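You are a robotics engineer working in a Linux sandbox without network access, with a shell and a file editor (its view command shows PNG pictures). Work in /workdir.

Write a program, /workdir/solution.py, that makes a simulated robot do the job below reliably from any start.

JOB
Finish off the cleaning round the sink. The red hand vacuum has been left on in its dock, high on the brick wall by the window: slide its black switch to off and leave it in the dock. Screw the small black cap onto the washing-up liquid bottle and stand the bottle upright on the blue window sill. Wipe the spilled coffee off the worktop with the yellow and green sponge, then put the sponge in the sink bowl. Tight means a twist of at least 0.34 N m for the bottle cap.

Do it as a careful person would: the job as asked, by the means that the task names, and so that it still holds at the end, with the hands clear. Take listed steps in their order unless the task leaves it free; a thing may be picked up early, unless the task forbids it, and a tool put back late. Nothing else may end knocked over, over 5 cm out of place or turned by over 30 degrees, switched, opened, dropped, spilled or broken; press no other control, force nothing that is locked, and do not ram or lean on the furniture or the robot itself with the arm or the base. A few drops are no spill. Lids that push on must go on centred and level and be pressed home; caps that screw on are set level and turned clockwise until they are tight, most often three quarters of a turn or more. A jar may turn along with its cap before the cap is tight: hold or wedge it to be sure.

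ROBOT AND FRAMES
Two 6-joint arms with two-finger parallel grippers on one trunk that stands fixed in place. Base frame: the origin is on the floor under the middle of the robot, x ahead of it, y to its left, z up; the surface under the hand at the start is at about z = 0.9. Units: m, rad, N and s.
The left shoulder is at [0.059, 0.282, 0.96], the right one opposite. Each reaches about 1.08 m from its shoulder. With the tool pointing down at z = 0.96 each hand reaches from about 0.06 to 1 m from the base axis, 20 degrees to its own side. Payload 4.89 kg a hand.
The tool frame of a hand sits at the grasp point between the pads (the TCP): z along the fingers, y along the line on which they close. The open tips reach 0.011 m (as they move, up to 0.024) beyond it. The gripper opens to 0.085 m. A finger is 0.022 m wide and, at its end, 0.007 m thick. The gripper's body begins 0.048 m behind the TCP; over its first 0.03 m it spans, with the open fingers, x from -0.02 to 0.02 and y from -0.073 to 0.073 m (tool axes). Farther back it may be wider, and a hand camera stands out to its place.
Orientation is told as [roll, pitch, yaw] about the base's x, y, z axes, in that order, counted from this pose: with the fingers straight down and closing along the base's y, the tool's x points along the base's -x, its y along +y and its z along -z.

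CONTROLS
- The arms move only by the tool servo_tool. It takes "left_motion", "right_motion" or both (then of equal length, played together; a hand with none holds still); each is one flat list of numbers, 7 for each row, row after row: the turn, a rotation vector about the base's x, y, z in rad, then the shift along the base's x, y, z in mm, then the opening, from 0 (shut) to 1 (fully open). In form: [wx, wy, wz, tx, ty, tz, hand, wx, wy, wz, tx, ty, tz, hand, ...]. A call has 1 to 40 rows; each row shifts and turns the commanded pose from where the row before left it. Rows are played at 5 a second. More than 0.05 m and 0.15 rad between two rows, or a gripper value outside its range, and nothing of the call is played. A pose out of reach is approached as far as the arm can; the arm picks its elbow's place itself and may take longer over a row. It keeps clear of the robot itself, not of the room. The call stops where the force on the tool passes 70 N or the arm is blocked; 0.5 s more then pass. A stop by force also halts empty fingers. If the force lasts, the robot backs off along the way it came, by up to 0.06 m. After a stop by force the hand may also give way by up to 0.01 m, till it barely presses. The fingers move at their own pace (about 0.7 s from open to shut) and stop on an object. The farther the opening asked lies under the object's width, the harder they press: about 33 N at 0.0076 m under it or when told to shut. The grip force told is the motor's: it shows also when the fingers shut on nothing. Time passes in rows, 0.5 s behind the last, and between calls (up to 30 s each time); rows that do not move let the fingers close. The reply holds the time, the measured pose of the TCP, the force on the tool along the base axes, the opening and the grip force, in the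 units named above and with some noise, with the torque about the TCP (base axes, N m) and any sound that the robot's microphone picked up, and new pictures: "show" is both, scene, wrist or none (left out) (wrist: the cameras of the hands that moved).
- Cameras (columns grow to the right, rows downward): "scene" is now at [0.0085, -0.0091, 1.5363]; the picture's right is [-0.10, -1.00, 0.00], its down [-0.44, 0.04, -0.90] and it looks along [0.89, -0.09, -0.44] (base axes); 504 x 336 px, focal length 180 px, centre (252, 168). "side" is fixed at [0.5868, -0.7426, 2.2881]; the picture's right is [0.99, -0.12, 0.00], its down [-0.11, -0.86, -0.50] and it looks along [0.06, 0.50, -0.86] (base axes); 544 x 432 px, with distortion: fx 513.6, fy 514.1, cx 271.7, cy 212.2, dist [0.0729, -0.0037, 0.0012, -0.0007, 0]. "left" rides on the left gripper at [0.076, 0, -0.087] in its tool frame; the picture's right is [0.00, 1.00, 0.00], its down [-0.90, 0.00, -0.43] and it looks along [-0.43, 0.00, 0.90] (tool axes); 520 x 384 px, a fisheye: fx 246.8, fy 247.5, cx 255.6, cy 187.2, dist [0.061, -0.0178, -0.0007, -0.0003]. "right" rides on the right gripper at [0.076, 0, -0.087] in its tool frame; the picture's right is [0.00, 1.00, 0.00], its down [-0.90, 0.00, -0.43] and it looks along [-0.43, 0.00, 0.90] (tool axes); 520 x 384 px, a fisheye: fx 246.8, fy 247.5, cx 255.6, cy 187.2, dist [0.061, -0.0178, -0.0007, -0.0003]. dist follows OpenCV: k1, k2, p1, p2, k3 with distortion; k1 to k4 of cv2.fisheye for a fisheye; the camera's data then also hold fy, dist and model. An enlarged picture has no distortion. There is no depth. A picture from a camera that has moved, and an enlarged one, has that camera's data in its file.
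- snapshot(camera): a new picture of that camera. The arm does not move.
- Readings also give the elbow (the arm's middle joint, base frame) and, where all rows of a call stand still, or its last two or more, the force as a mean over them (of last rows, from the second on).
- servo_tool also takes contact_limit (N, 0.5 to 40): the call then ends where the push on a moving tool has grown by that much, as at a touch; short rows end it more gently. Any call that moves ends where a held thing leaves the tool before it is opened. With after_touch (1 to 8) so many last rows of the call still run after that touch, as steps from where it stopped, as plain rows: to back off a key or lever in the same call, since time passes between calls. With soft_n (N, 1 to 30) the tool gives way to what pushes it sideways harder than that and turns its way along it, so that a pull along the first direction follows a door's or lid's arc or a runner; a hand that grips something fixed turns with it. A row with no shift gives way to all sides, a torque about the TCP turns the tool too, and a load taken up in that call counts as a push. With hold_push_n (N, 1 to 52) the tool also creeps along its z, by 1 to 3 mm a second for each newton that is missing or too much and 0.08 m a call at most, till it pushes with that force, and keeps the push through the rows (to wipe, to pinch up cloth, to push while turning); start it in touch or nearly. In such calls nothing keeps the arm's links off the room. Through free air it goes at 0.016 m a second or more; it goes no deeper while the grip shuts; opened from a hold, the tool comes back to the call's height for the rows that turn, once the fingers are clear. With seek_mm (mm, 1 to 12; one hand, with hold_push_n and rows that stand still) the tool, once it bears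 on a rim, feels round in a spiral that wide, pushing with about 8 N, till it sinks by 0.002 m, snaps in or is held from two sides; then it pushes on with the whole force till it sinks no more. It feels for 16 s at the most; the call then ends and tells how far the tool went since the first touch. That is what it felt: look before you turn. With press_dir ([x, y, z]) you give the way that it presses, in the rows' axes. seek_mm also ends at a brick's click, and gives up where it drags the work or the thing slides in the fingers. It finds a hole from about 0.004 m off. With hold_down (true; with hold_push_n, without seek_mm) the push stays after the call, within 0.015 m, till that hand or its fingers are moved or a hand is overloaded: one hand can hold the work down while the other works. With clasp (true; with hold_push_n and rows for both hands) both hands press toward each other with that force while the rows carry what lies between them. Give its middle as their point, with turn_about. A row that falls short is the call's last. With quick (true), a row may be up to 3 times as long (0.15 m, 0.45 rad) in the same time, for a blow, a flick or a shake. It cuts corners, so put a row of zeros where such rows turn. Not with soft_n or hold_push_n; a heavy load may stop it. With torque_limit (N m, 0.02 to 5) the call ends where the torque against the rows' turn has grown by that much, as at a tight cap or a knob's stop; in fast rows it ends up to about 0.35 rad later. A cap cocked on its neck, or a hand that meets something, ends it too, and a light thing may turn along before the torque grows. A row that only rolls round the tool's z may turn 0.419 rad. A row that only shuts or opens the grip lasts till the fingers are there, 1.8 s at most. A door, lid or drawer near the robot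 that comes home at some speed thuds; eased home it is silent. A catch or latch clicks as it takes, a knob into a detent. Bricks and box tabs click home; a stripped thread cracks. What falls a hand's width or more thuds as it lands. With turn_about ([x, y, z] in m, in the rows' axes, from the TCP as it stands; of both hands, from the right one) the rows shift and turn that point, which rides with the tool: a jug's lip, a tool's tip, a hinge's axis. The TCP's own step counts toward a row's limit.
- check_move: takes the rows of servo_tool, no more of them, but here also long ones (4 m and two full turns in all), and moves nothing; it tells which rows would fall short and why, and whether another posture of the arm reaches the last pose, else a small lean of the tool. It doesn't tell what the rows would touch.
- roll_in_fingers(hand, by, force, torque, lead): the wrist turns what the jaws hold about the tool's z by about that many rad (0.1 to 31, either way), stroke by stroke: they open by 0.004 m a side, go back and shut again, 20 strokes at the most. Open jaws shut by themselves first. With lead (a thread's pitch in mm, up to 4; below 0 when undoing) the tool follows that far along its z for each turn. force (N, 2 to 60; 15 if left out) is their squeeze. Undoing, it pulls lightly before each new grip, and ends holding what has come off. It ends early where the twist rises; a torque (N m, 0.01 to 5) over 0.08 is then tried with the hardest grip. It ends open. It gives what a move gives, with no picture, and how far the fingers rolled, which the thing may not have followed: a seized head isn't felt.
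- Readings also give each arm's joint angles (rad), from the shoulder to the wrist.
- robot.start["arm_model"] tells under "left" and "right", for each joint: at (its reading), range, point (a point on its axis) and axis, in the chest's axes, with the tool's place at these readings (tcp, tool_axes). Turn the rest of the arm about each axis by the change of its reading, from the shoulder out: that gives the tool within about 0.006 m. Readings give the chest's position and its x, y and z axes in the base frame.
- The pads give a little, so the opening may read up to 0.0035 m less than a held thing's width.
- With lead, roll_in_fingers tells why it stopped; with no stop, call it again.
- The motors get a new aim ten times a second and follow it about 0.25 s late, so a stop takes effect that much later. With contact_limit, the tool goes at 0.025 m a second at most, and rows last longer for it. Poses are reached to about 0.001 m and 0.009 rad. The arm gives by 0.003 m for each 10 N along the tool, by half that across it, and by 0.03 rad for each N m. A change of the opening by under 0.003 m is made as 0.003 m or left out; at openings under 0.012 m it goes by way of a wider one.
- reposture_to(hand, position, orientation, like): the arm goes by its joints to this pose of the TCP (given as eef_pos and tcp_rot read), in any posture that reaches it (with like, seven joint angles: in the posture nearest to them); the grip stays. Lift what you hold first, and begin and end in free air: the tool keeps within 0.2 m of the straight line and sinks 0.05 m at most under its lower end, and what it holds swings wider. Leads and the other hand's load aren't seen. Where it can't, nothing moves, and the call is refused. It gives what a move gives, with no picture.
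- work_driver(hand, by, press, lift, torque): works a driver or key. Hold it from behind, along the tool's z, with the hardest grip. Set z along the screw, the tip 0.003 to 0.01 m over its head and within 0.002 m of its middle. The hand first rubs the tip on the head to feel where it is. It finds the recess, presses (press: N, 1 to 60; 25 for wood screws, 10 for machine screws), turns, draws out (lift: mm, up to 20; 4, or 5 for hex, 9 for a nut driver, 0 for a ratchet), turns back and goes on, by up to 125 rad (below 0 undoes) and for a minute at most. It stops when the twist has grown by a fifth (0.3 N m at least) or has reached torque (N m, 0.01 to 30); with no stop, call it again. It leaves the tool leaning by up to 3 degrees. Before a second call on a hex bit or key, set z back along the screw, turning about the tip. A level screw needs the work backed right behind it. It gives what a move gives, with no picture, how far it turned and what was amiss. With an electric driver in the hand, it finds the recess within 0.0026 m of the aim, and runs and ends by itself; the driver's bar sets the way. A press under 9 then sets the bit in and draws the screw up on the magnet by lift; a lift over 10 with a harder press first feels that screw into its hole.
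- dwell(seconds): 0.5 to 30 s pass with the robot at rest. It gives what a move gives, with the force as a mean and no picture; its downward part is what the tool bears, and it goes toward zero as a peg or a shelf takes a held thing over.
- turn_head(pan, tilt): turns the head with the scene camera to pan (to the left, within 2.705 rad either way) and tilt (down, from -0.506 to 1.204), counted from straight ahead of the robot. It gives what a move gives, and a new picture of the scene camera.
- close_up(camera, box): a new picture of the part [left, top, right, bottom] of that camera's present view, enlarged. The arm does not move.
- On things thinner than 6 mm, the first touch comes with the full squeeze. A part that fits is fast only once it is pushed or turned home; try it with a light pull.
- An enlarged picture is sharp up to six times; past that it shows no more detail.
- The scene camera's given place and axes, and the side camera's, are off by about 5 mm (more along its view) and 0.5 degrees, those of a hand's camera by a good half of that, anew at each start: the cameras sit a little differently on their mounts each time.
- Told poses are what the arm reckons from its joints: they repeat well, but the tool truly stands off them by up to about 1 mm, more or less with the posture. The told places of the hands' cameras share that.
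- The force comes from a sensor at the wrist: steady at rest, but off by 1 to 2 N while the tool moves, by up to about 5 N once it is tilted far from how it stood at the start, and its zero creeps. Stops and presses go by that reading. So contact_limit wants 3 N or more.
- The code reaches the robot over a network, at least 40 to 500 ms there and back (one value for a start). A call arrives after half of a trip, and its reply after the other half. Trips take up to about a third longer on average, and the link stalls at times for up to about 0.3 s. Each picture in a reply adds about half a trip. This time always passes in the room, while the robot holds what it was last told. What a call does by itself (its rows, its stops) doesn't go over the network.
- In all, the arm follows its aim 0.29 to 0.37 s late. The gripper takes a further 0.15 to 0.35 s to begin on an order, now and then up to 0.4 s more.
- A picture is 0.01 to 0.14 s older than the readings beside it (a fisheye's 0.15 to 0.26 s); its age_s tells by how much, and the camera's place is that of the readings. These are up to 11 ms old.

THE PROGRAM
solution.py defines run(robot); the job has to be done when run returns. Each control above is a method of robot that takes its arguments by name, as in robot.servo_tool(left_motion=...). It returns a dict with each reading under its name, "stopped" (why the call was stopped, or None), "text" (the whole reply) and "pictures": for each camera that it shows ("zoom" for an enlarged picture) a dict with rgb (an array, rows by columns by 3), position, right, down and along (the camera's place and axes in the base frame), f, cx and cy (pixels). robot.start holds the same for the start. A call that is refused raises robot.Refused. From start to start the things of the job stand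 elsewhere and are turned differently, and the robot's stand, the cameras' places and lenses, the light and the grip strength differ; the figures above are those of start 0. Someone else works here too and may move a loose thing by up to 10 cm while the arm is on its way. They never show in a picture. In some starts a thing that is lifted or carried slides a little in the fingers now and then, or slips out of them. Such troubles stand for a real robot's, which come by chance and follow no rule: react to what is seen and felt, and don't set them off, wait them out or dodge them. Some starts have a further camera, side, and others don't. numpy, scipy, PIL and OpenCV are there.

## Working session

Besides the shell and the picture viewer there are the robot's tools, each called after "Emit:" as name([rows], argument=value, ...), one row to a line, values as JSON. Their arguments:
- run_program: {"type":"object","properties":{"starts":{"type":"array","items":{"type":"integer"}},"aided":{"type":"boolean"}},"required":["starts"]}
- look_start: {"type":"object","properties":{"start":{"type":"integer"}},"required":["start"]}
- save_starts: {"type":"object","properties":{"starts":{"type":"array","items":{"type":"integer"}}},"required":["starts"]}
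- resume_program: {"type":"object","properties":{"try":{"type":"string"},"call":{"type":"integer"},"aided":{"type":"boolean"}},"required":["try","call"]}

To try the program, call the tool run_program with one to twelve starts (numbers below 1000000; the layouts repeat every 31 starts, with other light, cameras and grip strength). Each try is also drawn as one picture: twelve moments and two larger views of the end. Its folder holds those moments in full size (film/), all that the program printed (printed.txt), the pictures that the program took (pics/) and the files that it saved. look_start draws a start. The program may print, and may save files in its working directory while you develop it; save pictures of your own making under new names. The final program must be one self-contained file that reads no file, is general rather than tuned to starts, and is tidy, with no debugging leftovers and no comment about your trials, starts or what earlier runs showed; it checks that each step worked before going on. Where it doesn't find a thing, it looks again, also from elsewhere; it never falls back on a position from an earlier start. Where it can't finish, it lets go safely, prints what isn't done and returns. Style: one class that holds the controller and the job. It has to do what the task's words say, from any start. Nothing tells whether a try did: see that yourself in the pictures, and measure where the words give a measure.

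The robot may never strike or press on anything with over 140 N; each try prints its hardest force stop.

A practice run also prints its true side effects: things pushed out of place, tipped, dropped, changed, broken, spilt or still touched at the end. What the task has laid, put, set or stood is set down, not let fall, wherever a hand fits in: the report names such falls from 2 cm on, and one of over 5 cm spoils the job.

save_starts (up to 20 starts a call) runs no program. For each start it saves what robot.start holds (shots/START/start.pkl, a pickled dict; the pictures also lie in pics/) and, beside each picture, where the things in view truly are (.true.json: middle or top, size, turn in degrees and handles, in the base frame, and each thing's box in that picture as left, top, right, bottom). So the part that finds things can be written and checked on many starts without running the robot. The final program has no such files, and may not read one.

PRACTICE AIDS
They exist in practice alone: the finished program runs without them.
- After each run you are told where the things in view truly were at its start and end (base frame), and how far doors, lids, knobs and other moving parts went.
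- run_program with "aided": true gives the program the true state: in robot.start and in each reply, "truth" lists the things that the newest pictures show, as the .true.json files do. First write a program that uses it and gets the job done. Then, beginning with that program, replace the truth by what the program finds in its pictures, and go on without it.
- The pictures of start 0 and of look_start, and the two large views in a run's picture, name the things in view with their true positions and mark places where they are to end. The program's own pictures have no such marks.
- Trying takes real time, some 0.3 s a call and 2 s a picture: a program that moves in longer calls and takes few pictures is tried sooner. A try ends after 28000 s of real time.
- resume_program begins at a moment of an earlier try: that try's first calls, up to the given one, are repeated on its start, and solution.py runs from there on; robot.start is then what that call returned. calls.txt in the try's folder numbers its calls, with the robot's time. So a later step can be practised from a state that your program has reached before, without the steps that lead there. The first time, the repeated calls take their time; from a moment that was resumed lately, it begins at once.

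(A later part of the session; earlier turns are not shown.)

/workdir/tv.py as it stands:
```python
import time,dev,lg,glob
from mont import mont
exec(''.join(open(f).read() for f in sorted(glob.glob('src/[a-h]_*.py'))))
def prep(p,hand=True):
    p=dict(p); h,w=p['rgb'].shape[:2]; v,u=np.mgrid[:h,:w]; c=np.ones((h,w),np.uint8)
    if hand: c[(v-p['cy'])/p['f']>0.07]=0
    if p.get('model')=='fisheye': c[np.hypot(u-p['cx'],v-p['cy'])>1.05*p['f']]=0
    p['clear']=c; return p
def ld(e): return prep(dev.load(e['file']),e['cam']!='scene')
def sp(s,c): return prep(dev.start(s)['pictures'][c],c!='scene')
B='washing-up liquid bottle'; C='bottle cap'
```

```bash
cd /workdir && cat src/a_geo.py src/b_sink.py
```

```text
"""Finishes the cleaning round the sink: vacuum off, bottle capped and on the sill, coffee wiped up, sponge in the bowl."""
import cv2
import numpy as np
from scipy.spatial.transform import Rotation

LEFT, RIGHT = 'left', 'right'
DOWN = np.diag([-1.0, 1.0, -1.0])
UP = np.array([0.0, 0.0, 1.0])
STILL = (np.zeros(3), np.zeros(3))
GREEN = np.float32([-0.6, 1.0, -0.4])

# The fitted kitchen, in the room frame: its origin is on the floor under the middle of the steel sink, x points to the
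# window and y to the left. The robot finds this frame in its pictures before it moves.
WORKTOP, DRAINBOARD, SILL, BOWL_FLOOR = 0.900, 0.897, 0.930, 0.740
SINK_HALF = (0.219, 0.388)
DRAINBOARD_MIDDLE = np.array([0.0, 0.215, DRAINBOARD])
RIGHT_WORKTOP, RIGHT_WORKTOP_HALF = np.array([-0.045, -0.53, WORKTOP]), (0.22, 0.14)
BOWL_SPOT = np.array([-0.031, -0.222, BOWL_FLOOR])
SILL_SPOTS = [np.array([0.339, y, SILL]) for y in (0.208, 0.18, 0.24)]
DOCK = np.array([0.176, -0.49, 1.70])
WASTE_KNOB, TAP_FOOT = np.array([-0.163, 0.027, WORKTOP]), np.array([0.153, 0.035, WORKTOP])
FITTINGS = [(WASTE_KNOB, 0.018), (TAP_FOOT, 0.03)]

# What the arms keep off, as boxes: middle (x, y), half sizes (x, y), heading, bottom, top.
FURNITURE = (
    ((0.220, 0.850), (0.200, 0.397), 0, 1.215, 2.00),    # wall cabinet
    ((0.270, 0.650), (0.045, 0.250), 0, 0.900, 1.22),    # hand soap and pipes
    ((0.480, 0.000), (0.100, 1.200), 0, 0.900, 2.00),    # window and wall
    ((0.153, 0.035), (0.020, 0.020), 0, 0.900, 1.20),    # tap
    ((0.153, -0.020), (0.022, 0.052), 0, 0.940, 1.05),   # tap lever
    ((0.116, -0.058), (0.110, 0.015), 69, 1.130, 1.20),  # tap spout
    ((-0.163, 0.027), (0.018, 0.018), 0, 0.900, 0.92),   # waste knob
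    ((0.280, -0.488), (0.048, 0.062), 0, 0.900, 1.17),   # wooden block
    ((0.236, -0.639), (0.065, 0.065), 0, 0.900, 1.24),   # kitchen roll
    ((0.057, -0.688), (0.043, 0.043), -47, 0.900, 0.95),  # cup stand
    ((0.173, -0.812), (0.135, 0.050), -47, 0.900, 1.14),  # coffee machine
    ((0.065, -0.700), (0.050, 0.035), -47, 1.020, 1.14),  # its head
    ((-0.118, -0.958), (0.500, 0.150), 17, 1.410, 2.00),  # shelf
    ((0.260, -0.490), (0.110, 0.070), 0, 1.490, 2.00),   # vacuum
)

# The things of the job. Heights are counted from a thing's foot.
BOTTLE_PROFILE = ((0.003, 0.034), (0.120, 0.034), (0.140, 0.025), (0.153, 0.013))
BOTTLE_FLATNESS, BOTTLE_HEIGHT, CAPPED_HEIGHT = 0.62, 0.176, 0.180
COLLAR_HEIGHT, COLLAR_RADIUS = 0.155, 0.0130
CAP_RADIUS, CAP_HEIGHT = 0.0145, 0.020
SPONGE_HALF, SPONGE_HEIGHT = (0.045, 0.030), 0.032

# How they are handled. Poses are x, y, z, yaw and tilt.
FINGERTIP = 0.023                                    # how far the tips of nearly shut fingers reach beyond the TCP
NECK_HEIGHT, BODY_GRIP, CAP_GRIP = 0.161, 0.086, 0.028
SPONGE_GRIP = 0.3                                    # an opening that squashes the sponge a little
TIGHT = 0.45                                         # N m, safely more than the 0.34 asked for
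POINTING = (-5, 102)                                 # square to the handle of the vacuum
SCREW_YAWS = (140, -140)                             # the wrist's stroke
CAP_YAWS = (30, 60, 0, 90, -30, 120, -60)
WORK_SPOTS = [(np.array([x, y, DRAINBOARD]), yaw) for yaw in (20, 50) for x, y in
              ((-0.01, 0.138), (0.03, 0.13), (-0.06, 0.11), (-0.11, 0.11), (0.04, 0.20), (0.04, 0.28), (-0.12, 0.26))]
WORK_SPOT = WORK_SPOTS[0][0]
UNDER_DOCK = np.array([-0.13, -0.35, 1.45, 0, 60])
REST = {LEFT: np.array([-0.08, 0.21, 1.25, 0, 5]), RIGHT: np.array([-0.13, -0.36, 1.23, 0, 0])}
LOOKOUTS = {LEFT: np.array([[-0.08, 0.21, 1.25, 0, 5], [-0.04, 0.24, 1.25, 0, 18], [-0.06, 0.10, 1.25, 0, 0],
                            [-0.12, 0.33, 1.25, 0, 0], [-0.19, 0.18, 1.25, 0, -10]]),
            RIGHT: np.array([[-0.10, -0.50, 1.20, 0, 0], [-0.04, -0.50, 1.20, 0, 12], [0.00, -0.48, 1.20, 0, 25],
                             [-0.16, -0.55, 1.22, 0, -10]])}
SILL_LOOKOUTS = np.array([[0.0, 0.22, 1.23, 0, 30], [0.05, 0.26, 1.20, -10, 35]])


# Geometry

def heading(angle):
    """The level unit vector at this angle (degrees) from x."""
    return np.array([np.cos(np.radians(angle)), np.sin(np.radians(angle)), 0.0])


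def about_z(angle):
    return Rotation.from_euler('z', angle, degrees=True).as_matrix()


def fold(angle, middle=0.0):
    """The same undirected axis, as an angle within 90 degrees of middle."""
    return (angle - middle + 90) % 180 - 90 + middle


def at_height(point, z):
    return np.array([point[0], point[1], z])


def gap(a, b):
    """The level distance between two points."""
    return float(np.hypot(a[0] - b[0], a[1] - b[1]))


def tool(yaw=0.0, tilt=0.0):
    """Tool axes with the fingers tilted from straight down toward the heading yaw."""
    return Rotation.from_euler('ZY', [yaw, -tilt], degrees=True).as_matrix() @ DOWN


def pose_at(position, yaw=0.0, tilt=0.0):
    """A hand's pose as five numbers: the place of its TCP, then yaw and tilt as for tool."""
    return np.r_[position, yaw, tilt]


def offset(pose, up=0.0, back=0.0):
    return pose + pose_at(up * UP - back * heading(pose[3]))


def rotation_vector(matrix):
    return Rotation.from_matrix(matrix).as_rotvec()


def circle(count):
    angles = np.linspace(0, 2 * np.pi, count, endpoint=False)
    return np.stack([np.cos(angles), np.sin(angles), np.zeros(count)], -1)


def level_grid(middle, half, pitch):
    """Points on the level plane through middle: rows run along x, columns along y."""
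    counts = np.rint(np.broadcast_to(half, 2) / pitch).astype(int)
    x, y = np.meshgrid(*(np.arange(-n, n + 1) * pitch for n in counts), indexing='ij')
    return np.stack([x, y, np.zeros_like(x)], -1) + middle


def gap_to_line(point, start, end):
    """The level distance from a point to the straight way between start and end."""
    way = (end - start)[:2]
    share = np.clip((point - start)[:2] @ way / max(way @ way, 1e-9), 0, 1)
    return gap(point, start + share * (end - start))


def crossing(lines):
    """The point nearest to lines given by two points each, and how far it lies from the worst of them."""
    across = [np.eye(3) - np.outer(b - a, b - a) / np.sum((b - a) ** 2) for a, b in lines]
    point = np.linalg.solve(sum(across), sum(m @ a for m, (a, _) in zip(across, lines)))
    return point, max(np.linalg.norm(m @ (point - a)) for m, (a, _) in zip(across, lines))


def on_counter(point):
    """The point of the sink's top or of the worktop that lies straight under this one."""
    return at_height(point, DRAINBOARD if (np.abs(point[:2]) < SINK_HALF).all() else WORKTOP)


def arm_chain(model, angles):
    """An arm's joint points and joint axes and its tool's place and axes at these angles, in the chest's frame."""
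    turn, shift, points, spins = np.eye(3), np.zeros(3), [], []
    for point, axis, change in zip(np.array(model['point']), np.array(model['axis']), np.subtract(angles, model['at'])):
        points.append(turn @ point + shift)
        spins.append(turn @ axis)
        joint = cv2.Rodrigues(axis * change)[0]
        shift, turn = shift + turn @ (point - joint @ point), turn @ joint
    return np.array(points), np.array(spins), turn @ model['tcp'] + shift, turn @ np.transpose(model['tool_axes'])


def joint_points(model, position, axes, yaw):
    """Where an arm's joints lie with its tool so placed, in the chest's frame; None if that is out of reach."""
    angles = np.array(model['at'])
    angles[-1] += np.radians(yaw) * model['axis'][-1][2]
    for _ in range(60):
        points, spins, tcp, tool_axes = arm_chain(model, angles)
        error = np.r_[position - tcp, 0.3 * rotation_vector(axes @ tool_axes.T)]
        if np.linalg.norm(error) < 0.001:
            return points
        slopes = np.c_[np.cross(spins, tcp - points), 0.3 * spins]
        step = np.linalg.solve(slopes @ slopes.T + 1e-4 * np.eye(len(angles)), slopes @ error)
        angles = np.clip(angles + step * min(1, 0.3 / np.abs(step).max()), *np.transpose(model['range']))
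    return None


def link_balls(joints):
    """Balls (x, y, z, radius) that enclose an arm's forearm and wrist."""
    elbow, first, second, third = joints[3:]
    middles = np.vstack([np.linspace(elbow, first, 7), np.linspace(first, second, 3)[1:], (second + third) / 2, third])
    return np.c_[middles, np.full(len(middles), 0.058)]


def hand_balls(pose, opening):
    """Balls that enclose a hand with its camera."""
    side = 0.0425 * opening
    balls = np.array([[0, side + 0.004, 0.002, 0.013], [0, -side - 0.004, 0.002, 0.013],
                      [0, side + 0.010, -0.030, 0.016], [0, -side - 0.010, -0.030, 0.016],
                      [0, 0.7 * side + 0.025, -0.060, 0.021], [0, -0.7 * side - 0.025, -0.060, 0.021],
                      [0, 0, -0.090, 0.042], [0, 0, -0.135, 0.043], [0, 0, -0.185, 0.048], [0, 0, -0.242, 0.060],
                      [0.080, 0, -0.100, 0.025], [-0.050, 0, -0.110, 0.025]])
    return np.c_[balls[:, :3] @ tool(*pose[3:]).T + pose[:3], balls[:, 3]]


def bottle_balls(foot):
    return np.array([[*(foot + height * UP), radius] for height, radius in
                     ((0.03, 0.036), (0.065, 0.036), (0.10, 0.036), (0.135, 0.027), (0.165, 0.016))])


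def clearance(balls, others):
    """The least distance from these balls to the furniture and to the other balls."""
    others = np.reshape(others, (-1, 4))
    apart = np.linalg.norm(balls[:, None, :3] - others[:, :3], axis=-1) - balls[:, None, 3] - others[:, 3]
    least = apart.min(initial=1.0)
    for middle, half, yaw, bottom, top in FURNITURE:
        beyond = np.abs((balls[:, :3] - [*middle, (bottom + top) / 2]) @ about_z(yaw)) - [*half, (top - bottom) / 2]
        least = min(least, (np.linalg.norm(np.maximum(beyond, 0), axis=1) - balls[:, 3]).min())
    return least


# Cameras

def in_camera(view, points):
    return (np.asarray(points, float) - view['position']) @ np.array([view['right'], view['down'], view['along']]).T


def project(view, points):
    """The pixels (column, row) at which a view shows these points."""
    local = in_camera(view, points)
    if view.get('model') == 'fisheye':
        radius = np.hypot(local[..., 0], local[..., 1]) + 1e-12
        angle = np.arctan2(radius, local[..., 2])
        scale = angle * np.polyval([*view['dist'][::-1], 1.0], angle ** 2) / radius
    else:
        scale = 1 / np.maximum(local[..., 2], 1e-6)
    return local[..., :2] * scale[..., None] * [view['f'], view.get('fy', view['f'])] + [view['cx'], view['cy']]


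def clear_pixels(view, balls, opening=None):
    """A mask of the pixels that show the room: not these balls, nor a hand camera's own fingers at this opening."""
    rows, columns = np.indices(view['rgb'].shape[:2])
    down, across = (rows - view['cy']) / view['f'], np.abs(columns - view['cx']) / view['f']
    clear = np.ones(rows.shape, bool)
    if opening is not None:
        clear = (down < 0.07 + 0.05 * opening) | ((across < 0.4 * (opening - 0.3)) & (down < 0.58))
    if view.get('model') == 'fisheye':
        clear &= np.hypot(down, across) < 1.05
    clear = clear.astype(np.uint8)
    shell = np.vstack([np.roll(circle(12) @ about_z(15), k, 1) for k in range(3)])
    for ball in balls:
        points = ball[:3] + 1.1 * ball[3] * shell
        if in_camera(view, points)[:, 2].min() > 0.01:
            cv2.fillConvexPoly(clear, cv2.convexHull(np.rint(project(view, points)).astype(np.int32)), 0)
    return clear


def read(view, image, pixels):
    """What an image made from a view holds at these pixels; NaN outside it and where the robot is in the way."""
    flat = pixels.reshape(-1, pixels.shape[-2], 2).astype(np.float32)
    values = cv2.remap(image, flat, None, cv2.INTER_LINEAR, borderMode=cv2.BORDER_REPLICATE)
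    values[cv2.remap(view['clear'], flat, None, cv2.INTER_NEAREST) == 0] = np.nan
    return values.reshape(pixels.shape[:-1] + image.shape[2:])


def sample(view, image, points):
    return read(view, image, project(view, points))


def log_colour(view, blur=0.8):
    """The logarithms of red, green and blue, whose differences hardly depend on the light."""
    return np.log(cv2.GaussianBlur(view['rgb'].astype(np.float32), (0, 0), blur) + 12)


# Finding things in pictures

def find_sink(views):
    """The steel sink's middle and heading, from its edge against the wood; None if it isn't seen."""
    pitch = 0.004
    grid = level_grid([0.65, 0.0, WORKTOP], (0.48, 0.76), pitch)
    warmth = [np.clip(sample(view, colour[..., 1] - colour[..., 2], grid), -0.02, 0.3)
              for view in views for colour in [log_colour(view)]]
    slopes = []
    for axis in (0, 1):
        slope = np.array([np.roll(w, -2, axis) - np.roll(w, 2, axis) for w in warmth])
        slopes.append(np.nansum(slope, 0) / np.maximum(np.isfinite(slope).sum(0), 1))
    along = np.linspace(-0.95, 0.95, 120)
    sides = [(np.outer(along, np.eye(2)[1 - axis]) + sign * np.eye(2)[axis]) * SINK_HALF
             for axis in (0, 1) for sign in (-1, 1)]
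    normals = np.repeat([[-1, 0], [1, 0], [0, -1], [0, 1]], len(along), 0)
    reach = np.array([80, 110])
    best, found = 0.055, None
    for yaw in np.arange(-15, 15.1, 0.5):
        turn = about_z(yaw)[:2, :2]
        cells = tuple((np.rint(np.vstack(sides) @ turn.T / pitch).astype(int) + reach).T)
        score = 0
        for slope, weights in zip(slopes, (normals @ turn.T).T):
            pattern = np.zeros(2 * reach + 1, np.float32)
            np.add.at(pattern, cells, weights / len(weights))
            score = score + cv2.matchTemplate(slope.astype(np.float32), pattern, cv2.TM_CCORR)
        score = cv2.GaussianBlur(score, (0, 0), 1.0)
        cell = np.unravel_index(np.argmax(score), score.shape)
        if score[cell] > best:
            best, found = score[cell], (at_height(grid[tuple(cell + reach)], 0.0), yaw)
    return found
```

```bash
cd /workdir && cat src/c_bottle.py src/e_rest.py; cat hook.py; cat sm.py; cat rv.py
```

```text
def shifted(image, offset):
    """The image as read from this many cells further on."""
    return cv2.warpAffine(image, np.float32([[1, 0, offset[1]], [0, 1, offset[0]]]), image.shape[::-1],
                          flags=cv2.INTER_LINEAR | cv2.WARP_INVERSE_MAP, borderMode=cv2.BORDER_REPLICATE)


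def peaks(score, count, spacing):
    """The cells of the highest local maxima."""
    score = score.astype(np.float32)
    tops = np.argwhere(score >= cv2.dilate(score, np.ones((spacing, spacing), np.uint8)))
    return [tuple(cell) for cell in tops[np.argsort(-score[tuple(tops.T)])[:count]]]


def collar_likeness(view, feet):
    """For each point of a level grid, how well the dark collar of a bottle standing there shows."""
    pitch = feet[1, 0, 0] - feet[0, 0, 0]
    grid = feet + COLLAR_HEIGHT * UP
    light = sample(view, log_colour(view, 0.5).mean(-1), grid)
    toward = view['position'] - grid.mean((0, 1))
    width = 0.0028 + 0.6 * np.linalg.norm(toward) / view['f']
    total, weights = 0, 0
    for way in circle(36):
        inner, ring, outer = (shifted(light, way * (COLLAR_RADIUS + step) / pitch) for step in (-width, 0, width))
        weight = 1.0 if way @ toward > -0.3 * np.hypot(*toward[:2]) else 0.3
        total = total + weight * np.nan_to_num(np.tanh((np.minimum(inner, outer) - ring) / 0.4))
        weights += weight
    return cv2.GaussianBlur(total / weights, (0, 0), 0.0005 / pitch)


def cap_likeness(view, feet):
    """For each point of a level grid, how well a cap standing there shows: round all round, dark and even."""
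    pitch = feet[1, 0, 0] - feet[0, 0, 0]
    toward = view['position'] - feet
    per_pixel = np.linalg.norm(toward.mean((0, 1))) / view['f']
    light = log_colour(view, max(0.6, 0.0006 / per_pixel)).mean(-1)
    low, top = sample(view, light, feet), sample(view, light, feet + CAP_HEIGHT * UP)
    slopes = [np.gradient(plane, axis=(0, 1)) for plane in (low, top)]
    slopes = [[np.nan_to_num(part / (np.hypot(*slope) + 8 * pitch)) for part in slope] for slope in slopes]
    outward = []
    for way in circle(32):
        skirt, rim = (shifted(np.float32(way[0] * x + way[1] * y), way * CAP_RADIUS / pitch) for x, y in slopes)
        outward.append(np.where(toward @ way > 0, np.maximum(skirt, rim), rim) ** 3)
    sectors = np.reshape(outward, (8, 4) + top.shape).mean(1)
    edge = np.sort([cv2.GaussianBlur(sector, (0, 0), 0.0008 / pitch) for sector in sectors], 0)[1:6].mean(0)
    size = 2 * int((0.85 * CAP_RADIUS - per_pixel) / pitch) + 1
    disc = cv2.getStructuringElement(cv2.MORPH_ELLIPSE, (size, size)).astype(np.float32)
    face = np.nan_to_num(top - np.percentile(light, 70), nan=1.0)
    mean, square = (cv2.filter2D(image, -1, disc / disc.sum()) for image in (face, face ** 2))
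    return edge - np.sqrt(np.maximum(square - mean ** 2, 0)) - 0.5 * np.maximum(mean + 0.4, 0)


def best_place(likeness, view, foot, half, pitch):
    """The place within half of foot at which a likeness is highest, and its value there."""
    feet = level_grid(foot, half + 0.02, pitch)
    score = np.where(np.abs(feet - foot).max(-1) <= half, likeness(view, feet), -1)
    cell = np.unravel_index(np.argmax(score), score.shape)
    return feet[cell], float(score[cell])


def outline_contrast(view, image, points, band):
    """Along the convex outline of the points, how much higher the image is just inside than just outside."""
    hull = cv2.convexHull(project(view, points).astype(np.float32))[:, 0]
    hull = np.vstack([hull, hull[:1]])
    run = np.r_[0, np.cumsum(np.linalg.norm(np.diff(hull, axis=0), axis=1))]
    edge = np.stack([np.interp(np.linspace(0, run[-1], 100, endpoint=False), run, hull[:, k]) for k in (0, 1)], -1)
    normal = (np.roll(edge, -1, 0) - np.roll(edge, 1, 0))[:, ::-1] * [1, -1]
    normal /= np.linalg.norm(normal, axis=1, keepdims=True) + 1e-9
    inside, outside = read(view, image, np.array([edge - band * normal, edge + band * normal]))
    return np.nan_to_num(inside - outside)


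def fit_bottle(view, stands):
    """Of these stands (foot, heading of the long side), the one whose pale green outline fits best, and how well."""
    colour = log_colour(view)
    green, light = colour @ GREEN, colour.mean(-1)
    tints, edges = np.zeros((2, len(stands)))
    for index, (foot, yaw) in enumerate(stands):
        per_mm = view['f'] / np.linalg.norm(view['position'] - foot - 0.1 * UP) / 1000
        oval = circle(24) * [1, BOTTLE_FLATNESS, 0] @ about_z(yaw).T
        points = np.vstack([foot + oval * half + height * UP for height, half in BOTTLE_PROFILE])
        tints[index] = np.tanh(outline_contrast(view, green, points, 1.5 + 3 * per_mm) / 0.05).mean()
        edges[index] = np.tanh(np.abs(outline_contrast(view, light, points, 1 + per_mm)) / 0.2).mean()
    best = np.argmax(tints + 0.5 * edges)
    return stands[best], float(tints[best])


def bottle_stands_at(view, foot, yaw):
    """Whether a view from the side shows the bottle upright at this place."""
    across = heading(yaw + 90)
    return fit_bottle(view, [(foot + step * across, yaw) for step in np.linspace(-0.008, 0.008, 9)])[1] > 0.3


def find_bottle(view, foot, half, capped):
    """The bottle standing upright within half of foot, as its foot and heading; None if it isn't seen."""
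    feet = level_grid(foot, half + 0.02, 0.001)
    top = cap_likeness(view, feet + (CAPPED_HEIGHT - CAP_HEIGHT) * UP) if capped else collar_likeness(view, feet)
    green = log_colour(view) @ GREEN
    size = 0.02 * view['f'] / np.linalg.norm(view['position'] - foot - 0.1 * UP)
    green = np.tanh((green - cv2.GaussianBlur(green, (0, 0), 2.5 * size)) / 0.04)
    green = cv2.GaussianBlur(green, (0, 0), 0.5 * size)
    body = np.mean([np.nan_to_num(sample(view, green, feet + height * UP)) for height in (0.045, 0.085, 0.125)], 0)
    best, found = 0.65, None
    for cell in peaks(top + body, 5, 15):
        stand, fit = fit_bottle(view, [(feet[cell], yaw) for yaw in range(0, 180, 5)])
        if top[cell] > 0.18 and fit > 0.28 and min(top[cell], 0.5) + fit > best:
            best, found = min(top[cell], 0.5) + fit, stand
    return found


def find_cap(view, foot, half, least):
    """The cap standing within half of foot, as its foot and a heading; None if nothing is at least so like it."""
    feet = level_grid(foot, half + 0.02, 0.001)
    score = cap_likeness(view, feet)
    for cell in peaks(score, 3, 41):
        if score[cell] > least and gap(feet[cell], WASTE_KNOB) > 0.03:
            return on_counter(feet[cell]), 0.0
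    return None


def find_sponge(view, foot, half):
    """The sponge lying green side up within half of foot, as its foot and heading; None if it isn't seen."""
    pitch = 0.002
    grid = level_grid(foot + SPONGE_HEIGHT * UP, half + 0.07, pitch)
    colour = log_colour(view)
    green = np.nan_to_num(np.clip((sample(view, colour[..., 1] - colour[..., 0], grid) + 0.05) / 0.4, 0, 1), nan=0.3)
    cells = level_grid(np.zeros(3), 0.07, pitch)
    best, found = 0.5, None
    for yaw in range(0, 180, 4):
        beyond = (np.abs(cells @ about_z(yaw))[..., :2] - SPONGE_HALF).max(-1)
        inside, around = (beyond < -0.001) & (beyond > -0.015), (beyond > 0.001) & (beyond < 0.012)
        score = cv2.filter2D(green, -1, inside / inside.sum() - around / around.sum())
        cell = np.unravel_index(np.argmax(score), score.shape)
        if score[cell] > best:
            best, found = score[cell], (at_height(grid[cell], foot[2]), float(yaw))
    return found


def find_coffee(view, middle, half, least):
    """The points within half of middle that lie in brown patches of at least this area; None if there are none."""
    pitch = 0.002
    grid = level_grid(middle, half, pitch)
    colour = sample(view, log_colour(view, 1.2), grid)
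    red, green, blue = np.moveaxis(np.nan_to_num(colour - np.nanmedian(colour, (0, 1))), -1, 0)
    brown = ((red - blue > 0.25) & (red - green > 0.08) & (green - blue > 0.08)).astype(np.uint8)
    _, labels, patches, _ = cv2.connectedComponentsWithStats(brown)
    points = grid[(labels > 0) & (patches[labels, cv2.CC_STAT_AREA] >= least / pitch ** 2)]
    return points if len(points) else None


def find_switch(view, near, half):
    """Where the black switch on the red handle appears on the upright plane through near; None if it isn't seen."""
    pitch = 0.0005
    grid = near + level_grid(np.zeros(3), half + 0.03, pitch)[..., [2, 1, 0]]
    colour = log_colour(view, 0.6)
    red = np.nan_to_num(np.clip((sample(view, colour[..., 0] - colour[..., 1], grid) - 0.2) / 0.5, 0, 1), nan=0.4)

    def box(height, width, up=0.0, left=0.0):
        size = (2 * int(width / pitch / 2) + 1, 2 * int(height / pitch / 2) + 1)
        return shifted(cv2.blur(red, size), (up / pitch, left / pitch))

    ends = np.minimum(box(0.012, 0.012, up=0.022), box(0.012, 0.012, up=-0.022))
    sides = (box(0.024, 0.004, left=0.0125) + box(0.024, 0.004, left=-0.0125)) / 2
    score = 0.7 * ends + 0.3 * sides - box(0.030, 0.019)
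    cell = np.unravel_index(np.argmax(score), score.shape)
    return grid[cell] if score[cell] > 0.45 else None


def blue_share(view, spot):
    """How much of the sill round a spot shows its bare blue paint."""
    colour = log_colour(view)
    return float(np.mean(sample(view, colour[..., 2] - colour[..., 0], level_grid(spot, (0.02, 0.05), 0.002)) > 0.15))


# ---- development only ----
import json, sys, time, traceback
_log = open('log.txt', 'w'); _pics = []; _T = {}; _me = [None]; _n = [0]
BOT, CAP = 'washing-up liquid bottle', 'bottle cap'
def L(*a, show=False):
    line = f"#{_n[0]} t={_me[0].now['t']:.0f} " + ' '.join(str(np.round(x, 4).tolist()) if isinstance(x, (np.ndarray, float, np.floating)) else str(x) for x in a)
    _log.write(line + '\n'); _log.flush()
    if show: print(line)
def _who():
    f = sys._getframe(2); names = []
    while f:
        if f.f_locals.get('self') is _me[0] and f.f_code.co_name not in ('call', 'play', 'attempt', 'do_job', '_call', '_view', '_step', '_attempt', 'move', 'go'): names.append(f.f_code.co_name)
        f = f.f_back
    return '/'.join(names[::-1])
def _true(name):
    t = _T.get(name)
    return None if t is None else (np.round(_me[0].to_room(t['centre']), 4).tolist(), t.get('yaw'), t.get('tilt'))
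_call0, _view0, _attempt0 = SinkCleaner.call, SinkCleaner.view, SinkCleaner.attempt
def _call(self, name, **k):
    _n[0] += 1
    r = _call0(self, name, **k)
    for t in r.get('truth') or []: _T[t['name']] = t
    ex = [l[:200] for l in r['text'].split('\n') if not l.startswith(('left_', 'right_', 'chest', 'head pan', 't:', 'right joints allow', 'left joints allow')) and l.strip()]
    if name in ('servo_tool', 'dwell'):
        for h in (LEFT, RIGHT):
            if h + '_motion' in k or (name == 'dwell' and self.opening[h] < 1):
                L(_who(), h[0], self.pose(h)[:3], self.pose(h)[3:].round(), 'F', r.get(h + '_mean force') if name == 'dwell' else r[h + '_contact_force'], 'T', r[h + '_wrist_torque'], 'w', r[h + '_width'], 'g', r[h + '_grasp_force'], *[e for e in ex if name != 'dwell'])
    if any(w in r['text'] for w in ('thud', 'left the tool', 'leant', 'crack', 'out of reach')): L('EVENT', _who(), ex, show=True)
    return r
def _view(self, picture, camera, hidden=()):
    v = _view0(self, picture, camera, hidden)
    _pics.append(dict(tag=_who(), cam=camera, n=_n[0], pos=[float(x) for x in picture['position']], f=float(picture['f']), origin=self.origin.tolist(), turn=self.turn.tolist(), opening=self.opening.get(camera), hidden=np.array([b for h in (LEFT, RIGHT) if h != camera for b in self.arm_balls(h) if b[2] > 1.08] + list(hidden)).round(4).tolist(), truth={k: _T[k] for k in (BOT, CAP, 'sponge', 'vacuum switch') if k in _T}))
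    return v
def _attempt(self, step, *a, **k):
    def _step():
        try: step()
        except (Trouble, self.robot.Refused) as e:
            L('TROUBLE', step.__name__, repr(e)[:200], show=True); raise
        L('OK', step.__name__)
    return _attempt0(self, _step, *a, **k)
SinkCleaner.call, SinkCleaner.view, SinkCleaner.attempt = _call, _view, _attempt
def _wrap(name, thing):
    f = globals()[name]
    def g(*a, **k):
        t0 = time.process_time(); r = f(*a, **k)
        s = (0 if r is None else len(r),) if name == 'find_coffee' else [np.round(x, 4).tolist() for x in r] if isinstance(r, (tuple, list)) else r
        L('   ', name, s, 'true', thing and _true(thing), f'{time.process_time() - t0:.1f}s')
        return r
    globals()[name] = g
for _a in (('find_sink', None), ('find_bottle', BOT), ('find_cap', CAP), ('best_place', BOT), ('find_sponge', 'sponge'), ('find_coffee', None), ('find_switch', 'vacuum switch'), ('blue_share', None), ('bottle_stands_at', BOT), ('crossing', None), ('way_round', None)): _wrap(*_a)
def run(robot):
    me = _me[0] = SinkCleaner(robot)
    for t in robot.start.get('truth') or []: _T[t['name']] = t
    try:
        globals().get('DEV', SinkCleaner.do_job)(me)
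        L('END', show=True)
    except Exception:
        L(traceback.format_exc(), show=True)
    finally:
        json.dump(_pics, open('log.json', 'w'))
import sys,glob,re,numpy as np
for d in sorted(sum([glob.glob(f'runs/{r}_start*') for r in sys.argv[1:]],[])):
    L=open(d+'/log.txt').read().split('\n')
    def rows(tag): return [l for l in L if len(l.split())>2 and l.split()[2].endswith(tag) and ' F [' in l]
    def num(l):
        a=re.findall(r'\[([^\]]*)\]',l); return [np.array([float(x) for x in s.split(',')]) for s in a[:4]]+[float(re.search(r' w ([\d.]+)',l).group(1))]
    np.set_printoptions(legacy='1.25'); tw=[num(l) for l in rows('twist_cap')]
    sc=[num(l) for l in rows('seat_cap')]
    td=[num(l)[0][2] for l in rows('seat_cap/touch_down')]
    hb=[num(l)[4] for l in rows('hold_bottle/grip')]
    sg=[num(l)[4] for l in rows('stand_bottle_on_sill/grip')]
    st=[num(l)[0] for l in rows('stand_bottle_on_sill/set_bottle_down/touch_down')]
    cf=[re.search(r'find_coffee (\(.*?\))',l).group(1) for l in L if 'find_coffee' in l]
    bt=[num(l)[0][2] for l in rows('put_sponge_down/touch_down')]
    wt=[num(l)[0][2] for l in rows('wipe/touch_down')]
    print(d[5:],'td',td,'tw',len(tw),[round(t[3][2],2) for t in tw[-3:]],'z',tw[-1][0][2] if tw else None,'hold',hb,'carry',sg[:1],[s[[0,2]].tolist() for s in st],'cof',cf,'wipe',wt,'bowl',bt,'TR',sum('TROUBLE' in l for l in L))
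"""views of a run, rebuilt in the room frame"""
from tv import *
import json,os
def views(run):
    run=sorted(glob.glob(f'runs/{run}*'))[0] if not os.path.isdir(run) else run
    log=json.load(open(run+'/log.json')); fs=sorted(glob.glob(run+'/pics/*.json')); fs=[f for f in fs if '.true' not in f]; D=[json.load(open(f)) for f in fs]; out=[]; i=0
    for e in log:
        rng=range(len(fs)) if e['n']==0 else range(i,len(fs))
        for j in rng:
            if np.allclose(D[j]['position'],e['pos'],atol=2e-4) and abs(D[j]['f']-e['f'])<0.2:
                e['file']=fs[j][:-5]; e['run']=run; e['tag']=e['tag'].replace('_attempt/',''); out.append(e)
                if e['n']: i=j+1
                break
    return out
def V(e):
    p=dev.load(e['file']); o,t=np.array(e['origin']),np.array(e['turn'])
    p['position']=(p['position']-o)@t
    for k in ('right','down','along'): p[k]=p[k]@t
    p['clear']=clear_pixels(p,np.array(e['hidden']),e['opening']); return p
def TR(e,name): return (np.array(e['truth'][name]['centre'])-e['origin'])@np.array(e['turn'])
def showv(es,cols=3,sc=0.8,mask=True,out='v/a.png'):
    ims=[]
    for e in es:
        v=V(e); i=v['rgb'][...,::-1].copy()
        if mask: i[v['clear']==0]=(0.6*i[v['clear']==0]+[0,0,70]).astype(np.uint8)
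        k=min(520/i.shape[1],384/i.shape[0]); ims.append(cv2.resize(i,None,fx=k,fy=k,interpolation=cv2.INTER_AREA) if k<1 else i)
    cv2.imwrite(out,mont(ims,cols,sc,[f"{e['run'][5:]} #{e['n']} "+e['tag'][-34:] for e in es]))
if __name__=='__main__':
    import sys
    es=views(sys.argv[1]); ns=[int(a) for a in sys.argv[4:]]
    showv([e for e in es if e['n'] in ns] if ns else es,int(sys.argv[2]),float(sys.argv[3]))
```

```bash
cd /workdir && sed -n 322,372p src/f_class.py; ls runs | tail -30; grep -n "stand_bottle" runs/020_start132/log.txt | cut -c1-220
```

```text
    def work_room(self, spot, yaw, cap):
        """The room for both hands to work on the bottle at this spot, held along yaw, and to fetch the cap."""
        hold = body_grasp(spot, yaw, 65)
        room = min(gap(spot, cap) - 0.08, self.room_at(RIGHT, hold, 1.0, [*cap + 0.01 * UP, 0.018]),
                   self.room_at(LEFT, [pose_at(spot + 0.185 * UP, turn) for turn in range(-150, 151, 60)], 0.7))
        if room > 0:
            others = np.vstack([bottle_balls(spot), self.balls_at(RIGHT, hold[-1], 0.5)])
            room = min(room, max(self.cap_room(cap, turn, others) for turn in CAP_YAWS))
        return room if room <= 0 or self.reaches(RIGHT, hold) else -1.0

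    def lift_bottle(self, height, idle):
        """Lifts the left hand a little; tells whether it then bears the bottle."""
        self.go(LEFT, offset(self.pose(LEFT), up=height), step=0.006)
        return self.force(LEFT)[2] < idle - 1.0

    def set_bottle_down(self, depth):
        """Lowers the left hand, by at most this depth, until what lies under the bottle has taken its weight."""
        lowest, laden = self.pose(LEFT)[2] - depth, self.force(LEFT)[2]
        for _ in range(4):
            if not self.touch_down(LEFT, self.pose(LEFT)[2] - lowest) or self.force(LEFT)[2] > laden + 1.3:
                return

    def shift_bottle(self, bottle, spot, facing, cap=None):
        """Moves the bottle by its neck, just clear of the top, to a spot, and turns its long side to facing.

        cap is where the cap lies, or None once it is on the bottle."""
        turn = fold(facing - bottle[1])
        yaw = self.roomiest(
            sorted(range(-50, 71, 10), key=lambda yaw: abs(yaw - 10) + 0.9 * abs(yaw + turn - 10)),
            lambda yaw: self.room_at(LEFT, neck_grasp(bottle[0], yaw) + neck_grasp(spot, yaw + turn), 0.7))
        self.opening[LEFT] = 0.7
        foot, long_side = self.approach(LEFT, bottle, lambda foot, _: neck_grasp(foot, yaw),
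                                        lambda view, foot, _: find_bottle(view, foot, 0.03, cap is None), 'bottle')
        turn = fold(facing - long_side, turn)
        way = way_round(foot, spot, FITTINGS + ([] if cap is None else [(cap, CAP_RADIUS)]))
        idle = self.force(LEFT)[2]
        self.grip(LEFT, 0.0)
        self.check_grip(LEFT, 0.008, 0.032, 'bottle')
        try:
            if not self.lift_bottle(0.009, idle):
                raise Trouble('the bottle did not come up')
            for point in way:
                self.go(LEFT, neck_grasp(at_height(point, foot[2] + 0.009), yaw)[-1], step=0.015)
            self.go(LEFT, neck_grasp(at_height(spot, foot[2] + 0.009), yaw + turn)[-1])
        finally:
            self.set_bottle_down(0.016)
        self.grip(LEFT, 0.7)
        self.go(LEFT, offset(self.pose(LEFT), up=0.07), step=0.025)

    def hold_bottle(self, spot, facing, cap):
016_start22
017_start23
017_start24
017_start25
017_start26
017_start27
017_start28
017_start29
017_start30
018_start1031
018_start2047
018_start3063
018_start4079
018_start5095
018_start6111
018_start7127
018_start8143
019_start16
020_start124
020_start125
020_start126
020_start127
020_start128
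020_start129
020_start130
020_start131
020_start132
020_start133
020_start134
020_start7127
111:#106 t=226 stand_bottle_on_sill/free_spot_on_sill l [-0.0005, 0.2202, 1.2305] [0.0, 30.0] F [-0.9, 0.0, 1.1] T [-0.05, -0.02, 0.03] w 0.0851 g 0.1
113:#108 t=229 stand_bottle_on_sill/search_bottle/search l [-0.0797, 0.2093, 1.2493] [0.0, 5.0] F [0.1, 0.3, -0.4] T [-0.04, 0.01, 0.01] w 0.0851 g 0.1
115:#110 t=233 stand_bottle_on_sill/look_down_on_bottle l [-0.0126, 0.135, 1.1565] [0.0, 0.0] F [0.0, 0.2, 0.0] T [-0.03, 0.0, 0.0] w 0.0851 g 0.1
117:#112 t=238 stand_bottle_on_sill l [-0.1307, 0.0922, 1.1232] [20.0, 59.0] F [-1.0, 0.8, 1.7] T [-0.21, 0.14, -0.03] w 0.0851 g 0.0
118:#113 t=240 stand_bottle_on_sill l [-0.0947, 0.1059, 0.9836] [20.0, 60.0] F [-1.1, 0.8, 2.0] T [-0.23, 0.18, -0.03] w 0.0851 g 0.0
120:#115 t=246 stand_bottle_on_sill/ease l [-0.0183, 0.1333, 0.9831] [20.0, 60.0] F [-1.4, 0.6, 1.6] T [-0.21, 0.1, -0.02] w 0.0851 g 0.2
121:#117 t=250 stand_bottle_on_sill/grip l [-0.0183, 0.1332, 0.9832] [20.0, 60.0] F [-1.2, 0.4, 1.7] T [-0.2, 0.12, -0.03] w 0.0421 g 40.0
122:#118 t=252 stand_bottle_on_sill/lift_bottle l [-0.0178, 0.1332, 0.9957] [20.0, 60.0] F [-0.9, 0.7, -0.4] T [-0.22, 0.16, -0.03] w 0.0421 g 40.7
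123:#119 t=253 stand_bottle_on_sill/lift_bottle/force l [-0.0182, 0.1324, 0.9959] [20.0, 60.0] F [-1.08, 0.57, -0.57] T [-0.19, 0.11, -0.01] w 0.0421 g 40.0
124:#120 t=257 stand_bottle_on_sill/carry_to_sill l [0.1815, 0.2082, 0.9984] [-0.0, 59.0] F [-7.0, -0.8, 7.1] T [-0.24, 0.62, 0.01] w 0.0412 g 40.2
125:#121 t=259 stand_bottle_on_sill/carry_to_sill l [0.1849, 0.2085, 1.0388] [0.0, 61.0] F [-1.6, 0.4, 0.3] T [-0.14, 0.16, 0.02] w 0.0412 g 40.6
126:#122 t=260 stand_bottle_on_sill/carry_to_sill/force l [0.1849, 0.2084, 1.0387] [0.0, 61.0] F [-1.59, 0.43, 0.34] T [-0.16, 0.16, 0.0] w 0.0412 g 39.8
127:#123 t=267 stand_bottle_on_sill/carry_to_sill l [0.3315, 0.208, 1.0412] [0.0, 60.0] F [-1.5, 0.8, 0.1] T [-0.17, 0.13, -0.03] w 0.0412 g 39.5
128:#124 t=269 stand_bottle_on_sill/carry_to_sill/force l [0.3316, 0.2082, 1.0411] [0.0, 60.0] F [-1.62, 0.63, 0.17] T [-0.16, 0.12, -0.01] w 0.0412 g 39.9
129:#125 t=270 stand_bottle_on_sill/set_bottle_down/force l [0.3316, 0.2082, 1.0411] [0.0, 60.0] F [-1.64, 0.66, 0.19] T [-0.15, 0.14, 0.0] w 0.0412 g 39.6
130:#126 t=273 stand_bottle_on_sill/set_bottle_down/touch_down l [0.3318, 0.2084, 1.0312] [0.0, 60.0] F [-0.9, 0.0, 3.2] T [-0.15, 0.08, 0.03] w 0.0412 g 39.6 stopped in row 9 (left hand): the force on the tool changed b
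131:#127 t=275 stand_bottle_on_sill/set_bottle_down/force l [0.3318, 0.2084, 1.0312] [0.0, 60.0] F [-0.82, 0.03, 2.68] T [-0.15, 0.09, 0.03] w 0.0412 g 39.8
132:#128 t=277 stand_bottle_on_sill/grip l [0.3318, 0.2083, 1.0312] [0.0, 60.0] F [-2.1, 0.3, 2.6] T [-0.13, 0.18, 0.04] w 0.0849 g 0.1
133:#129 t=279 stand_bottle_on_sill l [0.2321, 0.2082, 1.0312] [0.0, 60.0] F [-1.1, -0.1, 2.4] T [-0.1, 0.22, 0.09] w 0.0849 g 0.0
135:#130 t=279 OK stand_bottle_on_sill
```

```bash
cd /workdir && ls runs/020_start132 runs/020_start132/film && python3 rv.py 020_start132 3 1.0 107 114 130 && ls
```

```text
runs/020_start132:
calls.txt
film
film.png
log.json
log.txt
pics
printed.txt
solution.py

runs/020_start132/film:
00_0s.png
01_25s.png
02_41s.png
03_63s.png
04_82s.png
05_110s.png
06_133s.png
07_175s.png
08_207s.png
09_260s.png
10_305s.png
11_363s.png
aided.py
base.py
dev.py
dv.py
exp.py
hook.py
lg.py
mk.sh
mont.py
mv.py
pics
runs
rv.py
shots
show.py
sm.py
solution.py
src
start0
t1.py
t10.py
t11.py
t12.py
t13.py
t14.py
t2.py
t3.py
t4.py
t5.py
t6.py
t7.py
t8.py
t9.py
tab.py
tab2.py
tv.py
v
```

View /workdir/v/a.png

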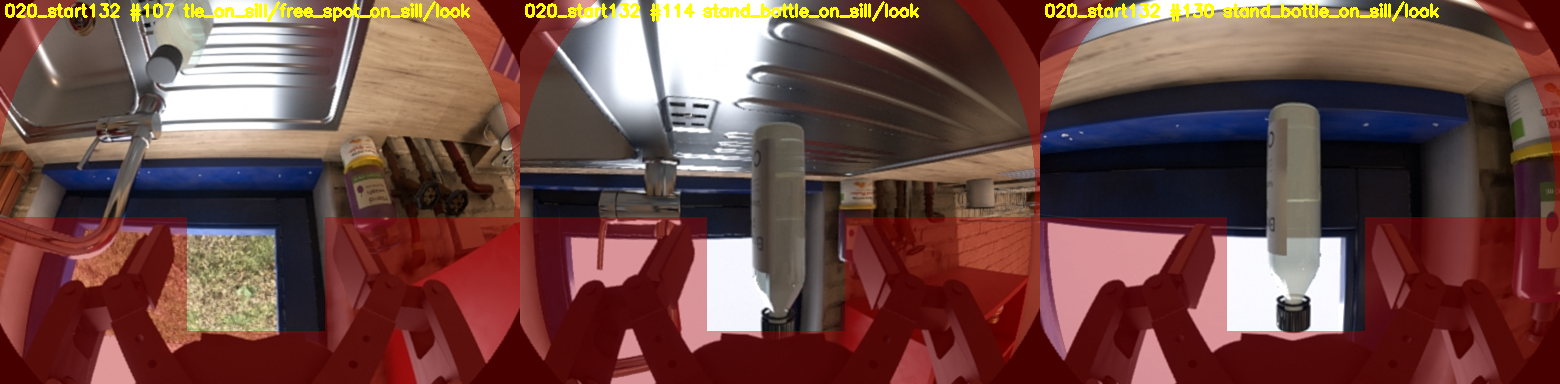

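```bash
cd /workdir && python3 sm.py 014 015 016 017 018 020 2>&1 | sed -e 's/np.float64//g' | awk '{print}' | cut -c1-230
```

```text
014_start11 td [1.1015] tw 17 [0.04, 0.4, 0.48] z 1.0854 hold [0.0415] carry [0.0415] [] cof ['(1337, 0.97)', '(0, 0.86)'] wipe [0.9402] bowl [0.778] TR 3
014_start12 td [1.0876] tw 17 [0.02, 0.4, 0.47] z 1.0849 hold [0.0417] carry [0.0417] [] cof ['(1322, 0.97)', '(0, 0.87)'] wipe [0.9404] bowl [0.7795] TR 0
014_start13 td [1.1006] tw 17 [0.05, 0.43, 0.48] z 1.0842 hold [0.0492] carry [0.0416] [] cof ['(1355, 0.97)', '(0, 0.87)'] wipe [0.9404] bowl [0.7794] TR 0
014_start14 td [1.1015] tw 17 [0.04, 0.42, 0.5] z 1.0852 hold [0.0414] carry [0.0414] [] cof ['(1350, 0.97)', '(0, 0.86)'] wipe [0.9382] bowl [0.7778] TR 0
015_start29 td [] tw 0 [] z None hold [] carry [] [] cof [] wipe [] bowl [] TR 0
016_start15 td [1.1006] tw 17 [0.04, 0.43, 0.5] z 1.084 hold [0.0416] carry [0.0416] [] cof ['(1349, 0.97)', '(0, 0.87)'] wipe [0.9383] bowl [0.7797] TR 0
016_start16 td [1.1011] tw 73 [0.0, 0.03, 0.11] z 1.0849 hold [0.0491] carry [0.0417] [] cof ['(1338, 0.97)', '(0, 0.86)'] wipe [0.9375] bowl [0.778] TR 1
016_start17 td [1.1014] tw 17 [0.05, 0.43, 0.5] z 1.0847 hold [0.0414] carry [0.0414] [] cof ['(1342, 0.97)', '(0, 0.86)'] wipe [0.9385] bowl [0.7791] TR 0
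016_start18 td [1.1013] tw 16 [0.05, 0.05, 0.43] z 1.085 hold [0.0417] carry [0.0417] [] cof ['(1168, 0.97)', '(0, 0.86)'] wipe [0.9385] bowl [0.7773] TR 0
016_start19 td [1.1014] tw 17 [0.04, 0.4, 0.49] z 1.085 hold [0.0416] carry [0.0416] [] cof ['(1333, 0.98)', '(0, 0.65)'] wipe [0.9379] bowl [0.7759] TR 0
016_start20 td [1.0878] tw 18 [0.39, 0.45, 0.56] z 1.0848 hold [0.0416] carry [0.0416] [] cof ['(1211, 0.97)', '(0, 0.86)'] wipe [0.9392] bowl [0.7789] TR 0
016_start21 td [1.0877] tw 17 [0.02, 0.41, 0.48] z 1.085 hold [0.0416] carry [0.0416] [] cof ['(1351, 0.97)', '(0, 0.86)'] wipe [0.9379] bowl [0.7777] TR 1
016_start22 td [1.1006] tw 17 [0.02, 0.4, 0.49] z 1.0839 hold [0.0417] carry [0.0417] [] cof ['(1347, 0.97)', '(0, 0.86)'] wipe [0.9393] bowl [0.7792] TR 0
017_start23 td [1.0869] tw 17 [0.03, 0.4, 0.49] z 1.0841 hold [0.0488] carry [0.0414] [] cof ['(1338, 0.97)', '(0, 0.86)'] wipe [0.9391] bowl [0.779] TR 0
017_start24 td [1.1009] tw 17 [0.04, 0.43, 0.52] z 1.0844 hold [0.0417] carry [0.0417] [] cof ['(1378, 0.97)', '(0, 0.85)'] wipe [0.9392] bowl [0.7788] TR 0
017_start25 td [1.1] tw 17 [0.03, 0.4, 0.5] z 1.0834 hold [0.0416] carry [0.0416] [] cof ['(1381, 0.97)', '(0, 0.86)'] wipe [0.9408] bowl [0.7774] TR 0
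017_start26 td [1.1015] tw 17 [0.04, 0.41, 0.49] z 1.0849 hold [0.0414] carry [0.0422] [] cof ['(1356, 0.97)', '(0, 0.85)'] wipe [0.9379] bowl [0.7776] TR 0
017_start27 td [1.0876] tw 17 [0.05, 0.42, 0.49] z 1.0847 hold [0.0415] carry [0.0415] [] cof ['(1331, 0.97)', '(0, 0.87)'] wipe [0.9393] bowl [0.7779] TR 0
017_start28 td [1.0891] tw 17 [0.03, 0.07, 0.48] z 1.0853 hold [0.0416] carry [0.0416] [] cof ['(1378, 0.98)', '(0, 0.86)'] wipe [0.9378] bowl [0.7777] TR 0
017_start29 td [1.101, 1.1011] tw 21 [0.32, 0.41, 0.49] z 1.0847 hold [0.0505] carry [0.0415] [] cof ['(1413, 0.97)', '(0, 0.86)'] wipe [0.9383] bowl [0.7774] TR 0
017_start30 td [1.0868] tw 17 [0.04, 0.42, 0.5] z 1.0841 hold [0.0415] carry [0.0415] [] cof ['(1333, 0.97)', '(0, 0.86)'] wipe [0.9373] bowl [0.7761] TR 0
018_start1031 td [1.0873] tw 17 [0.04, 0.42, 0.51] z 1.0844 hold [0.0415] carry [0.0415] [] cof ['(1364, 0.97)', '(0, 0.87)'] wipe [0.9403] bowl [0.7812] TR 0
018_start2047 td [1.1015] tw 17 [0.05, 0.44, 0.52] z 1.0849 hold [0.0416] carry [0.0416] [] cof ['(1424, 0.97)', '(0, 0.85)'] wipe [0.942] bowl [0.7816] TR 0
018_start3063 td [1.101] tw 17 [0.04, 0.44, 0.52] z 1.0845 hold [0.0415] carry [0.0415] [] cof ['(1381, 0.97)', '(0, 0.85)'] wipe [0.9376] bowl [0.7785] TR 0
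018_start4079 td [1.1012] tw 17 [0.02, 0.42, 0.54] z 1.0847 hold [0.0414] carry [0.0414] [] cof ['(1202, 0.97)', '(0, 0.87)'] wipe [0.9375] bowl [0.7773] TR 0
018_start5095 td [1.0991] tw 17 [0.04, 0.42, 0.5] z 1.0824 hold [0.0416] carry [0.0416] [] cof ['(1325, 0.97)', '(0, 0.86)'] wipe [0.9377] bowl [0.7777] TR 0
018_start6111 td [1.1013] tw 18 [0.34, 0.41, 0.49] z 1.0845 hold [0.0421] carry [0.0416] [] cof ['(1200, 0.97)', '(0, 0.87)'] wipe [0.9371] bowl [0.7761] TR 0
018_start7127 td [1.1015] tw 17 [0.01, 0.43, 0.51] z 1.085 hold [0.0415] carry [0.0415] [] cof ['(1340, 0.97)', '(0, 0.87)'] wipe [0.9366] bowl [0.7755] TR 0
018_start8143 td [1.101] tw 17 [0.04, 0.41, 0.51] z 1.0846 hold [0.0421] carry [0.0417] [] cof ['(1323, 0.97)', '(0, 0.87)'] wipe [0.9396] bowl [0.7774] TR 0
020_start124 td [1.1008] tw 16 [0.01, 0.41, 0.5] z 1.0846 hold [0.0416] carry [0.0416] [[0.3323, 1.0153]] cof ['(1409,)', '(0,)'] wipe [0.9399] bowl [0.7796] TR 0
020_start125 td [1.1014] tw 16 [0.02, 0.4, 0.49] z 1.0849 hold [0.0417] carry [0.0417] [[0.3337, 1.0154]] cof ['(1365,)', '(0,)'] wipe [0.937] bowl [0.7767] TR 1
020_start126 td [1.0875] tw 16 [0.01, 0.42, 0.49] z 1.0847 hold [0.0416] carry [0.0416] [[0.3322, 1.0155]] cof ['(1381,)', '(0,)'] wipe [0.9372] bowl [0.7786] TR 0
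020_start127 td [1.0871] tw 16 [0.04, 0.42, 0.49] z 1.0842 hold [0.0415] carry [0.042] [[0.3332, 1.0184]] cof ['(1369,)', '(0,)'] wipe [0.9403] bowl [0.7796] TR 0
020_start128 td [1.1012] tw 16 [0.01, 0.4, 0.49] z 1.0849 hold [0.042] carry [0.0416] [[0.3328, 1.0158]] cof ['(1167,)', '(0,)'] wipe [0.9376] bowl [0.7762] TR 0
020_start129 td [1.1014] tw 16 [0.02, 0.4, 0.47] z 1.0853 hold [0.0415] carry [0.0415] [[0.3322, 1.0159]] cof ['(1372,)', '(0,)'] wipe [0.9387] bowl [0.7778] TR 0
020_start130 td [1.0875] tw 16 [0.05, 0.43, 0.5] z 1.0843 hold [0.0415] carry [0.0415] [[0.3262, 1.0189]] cof ['(1347,)', '(0,)'] wipe [0.9388] bowl [0.778] TR 0
020_start131 td [1.1012] tw 16 [0.02, 0.41, 0.47] z 1.0849 hold [0.0416] carry [0.0416] [[0.335, 1.0148]] cof ['(1397,)', '(0,)'] wipe [0.9369] bowl [0.7763] TR 1
020_start132 td [1.102] tw 16 [0.03, 0.4, 0.49] z 1.0856 hold [0.0416] carry [0.0421] [[0.3318, 1.0312]] cof ['(1354,)', '(0,)'] wipe [0.9394] bowl [0.7801] TR 0
020_start133 td [1.1006] tw 16 [0.04, 0.42, 0.48] z 1.0839 hold [0.0416] carry [0.0416] [[0.3336, 1.0155]] cof ['(1230,)', '(0,)'] wipe [0.9369] bowl [0.7776] TR 0
020_start134 td [1.1012] tw 16 [0.02, 0.4, 0.48] z 1.0848 hold [0.0416] carry [0.0416] [[0.3339, 1.0155]] cof ['(1324,)', '(0,)'] wipe [0.9398] bowl [0.7795] TR 0
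020_start7127 td [1.1009] tw 16 [0.03, 0.42, 0.51] z 1.0845 hold [0.0415] carry [0.0415] [[0.3332, 1.0158]] cof ['(1344,)', '(0,)'] wipe [0.935] bowl [0.7746] TR 0
```

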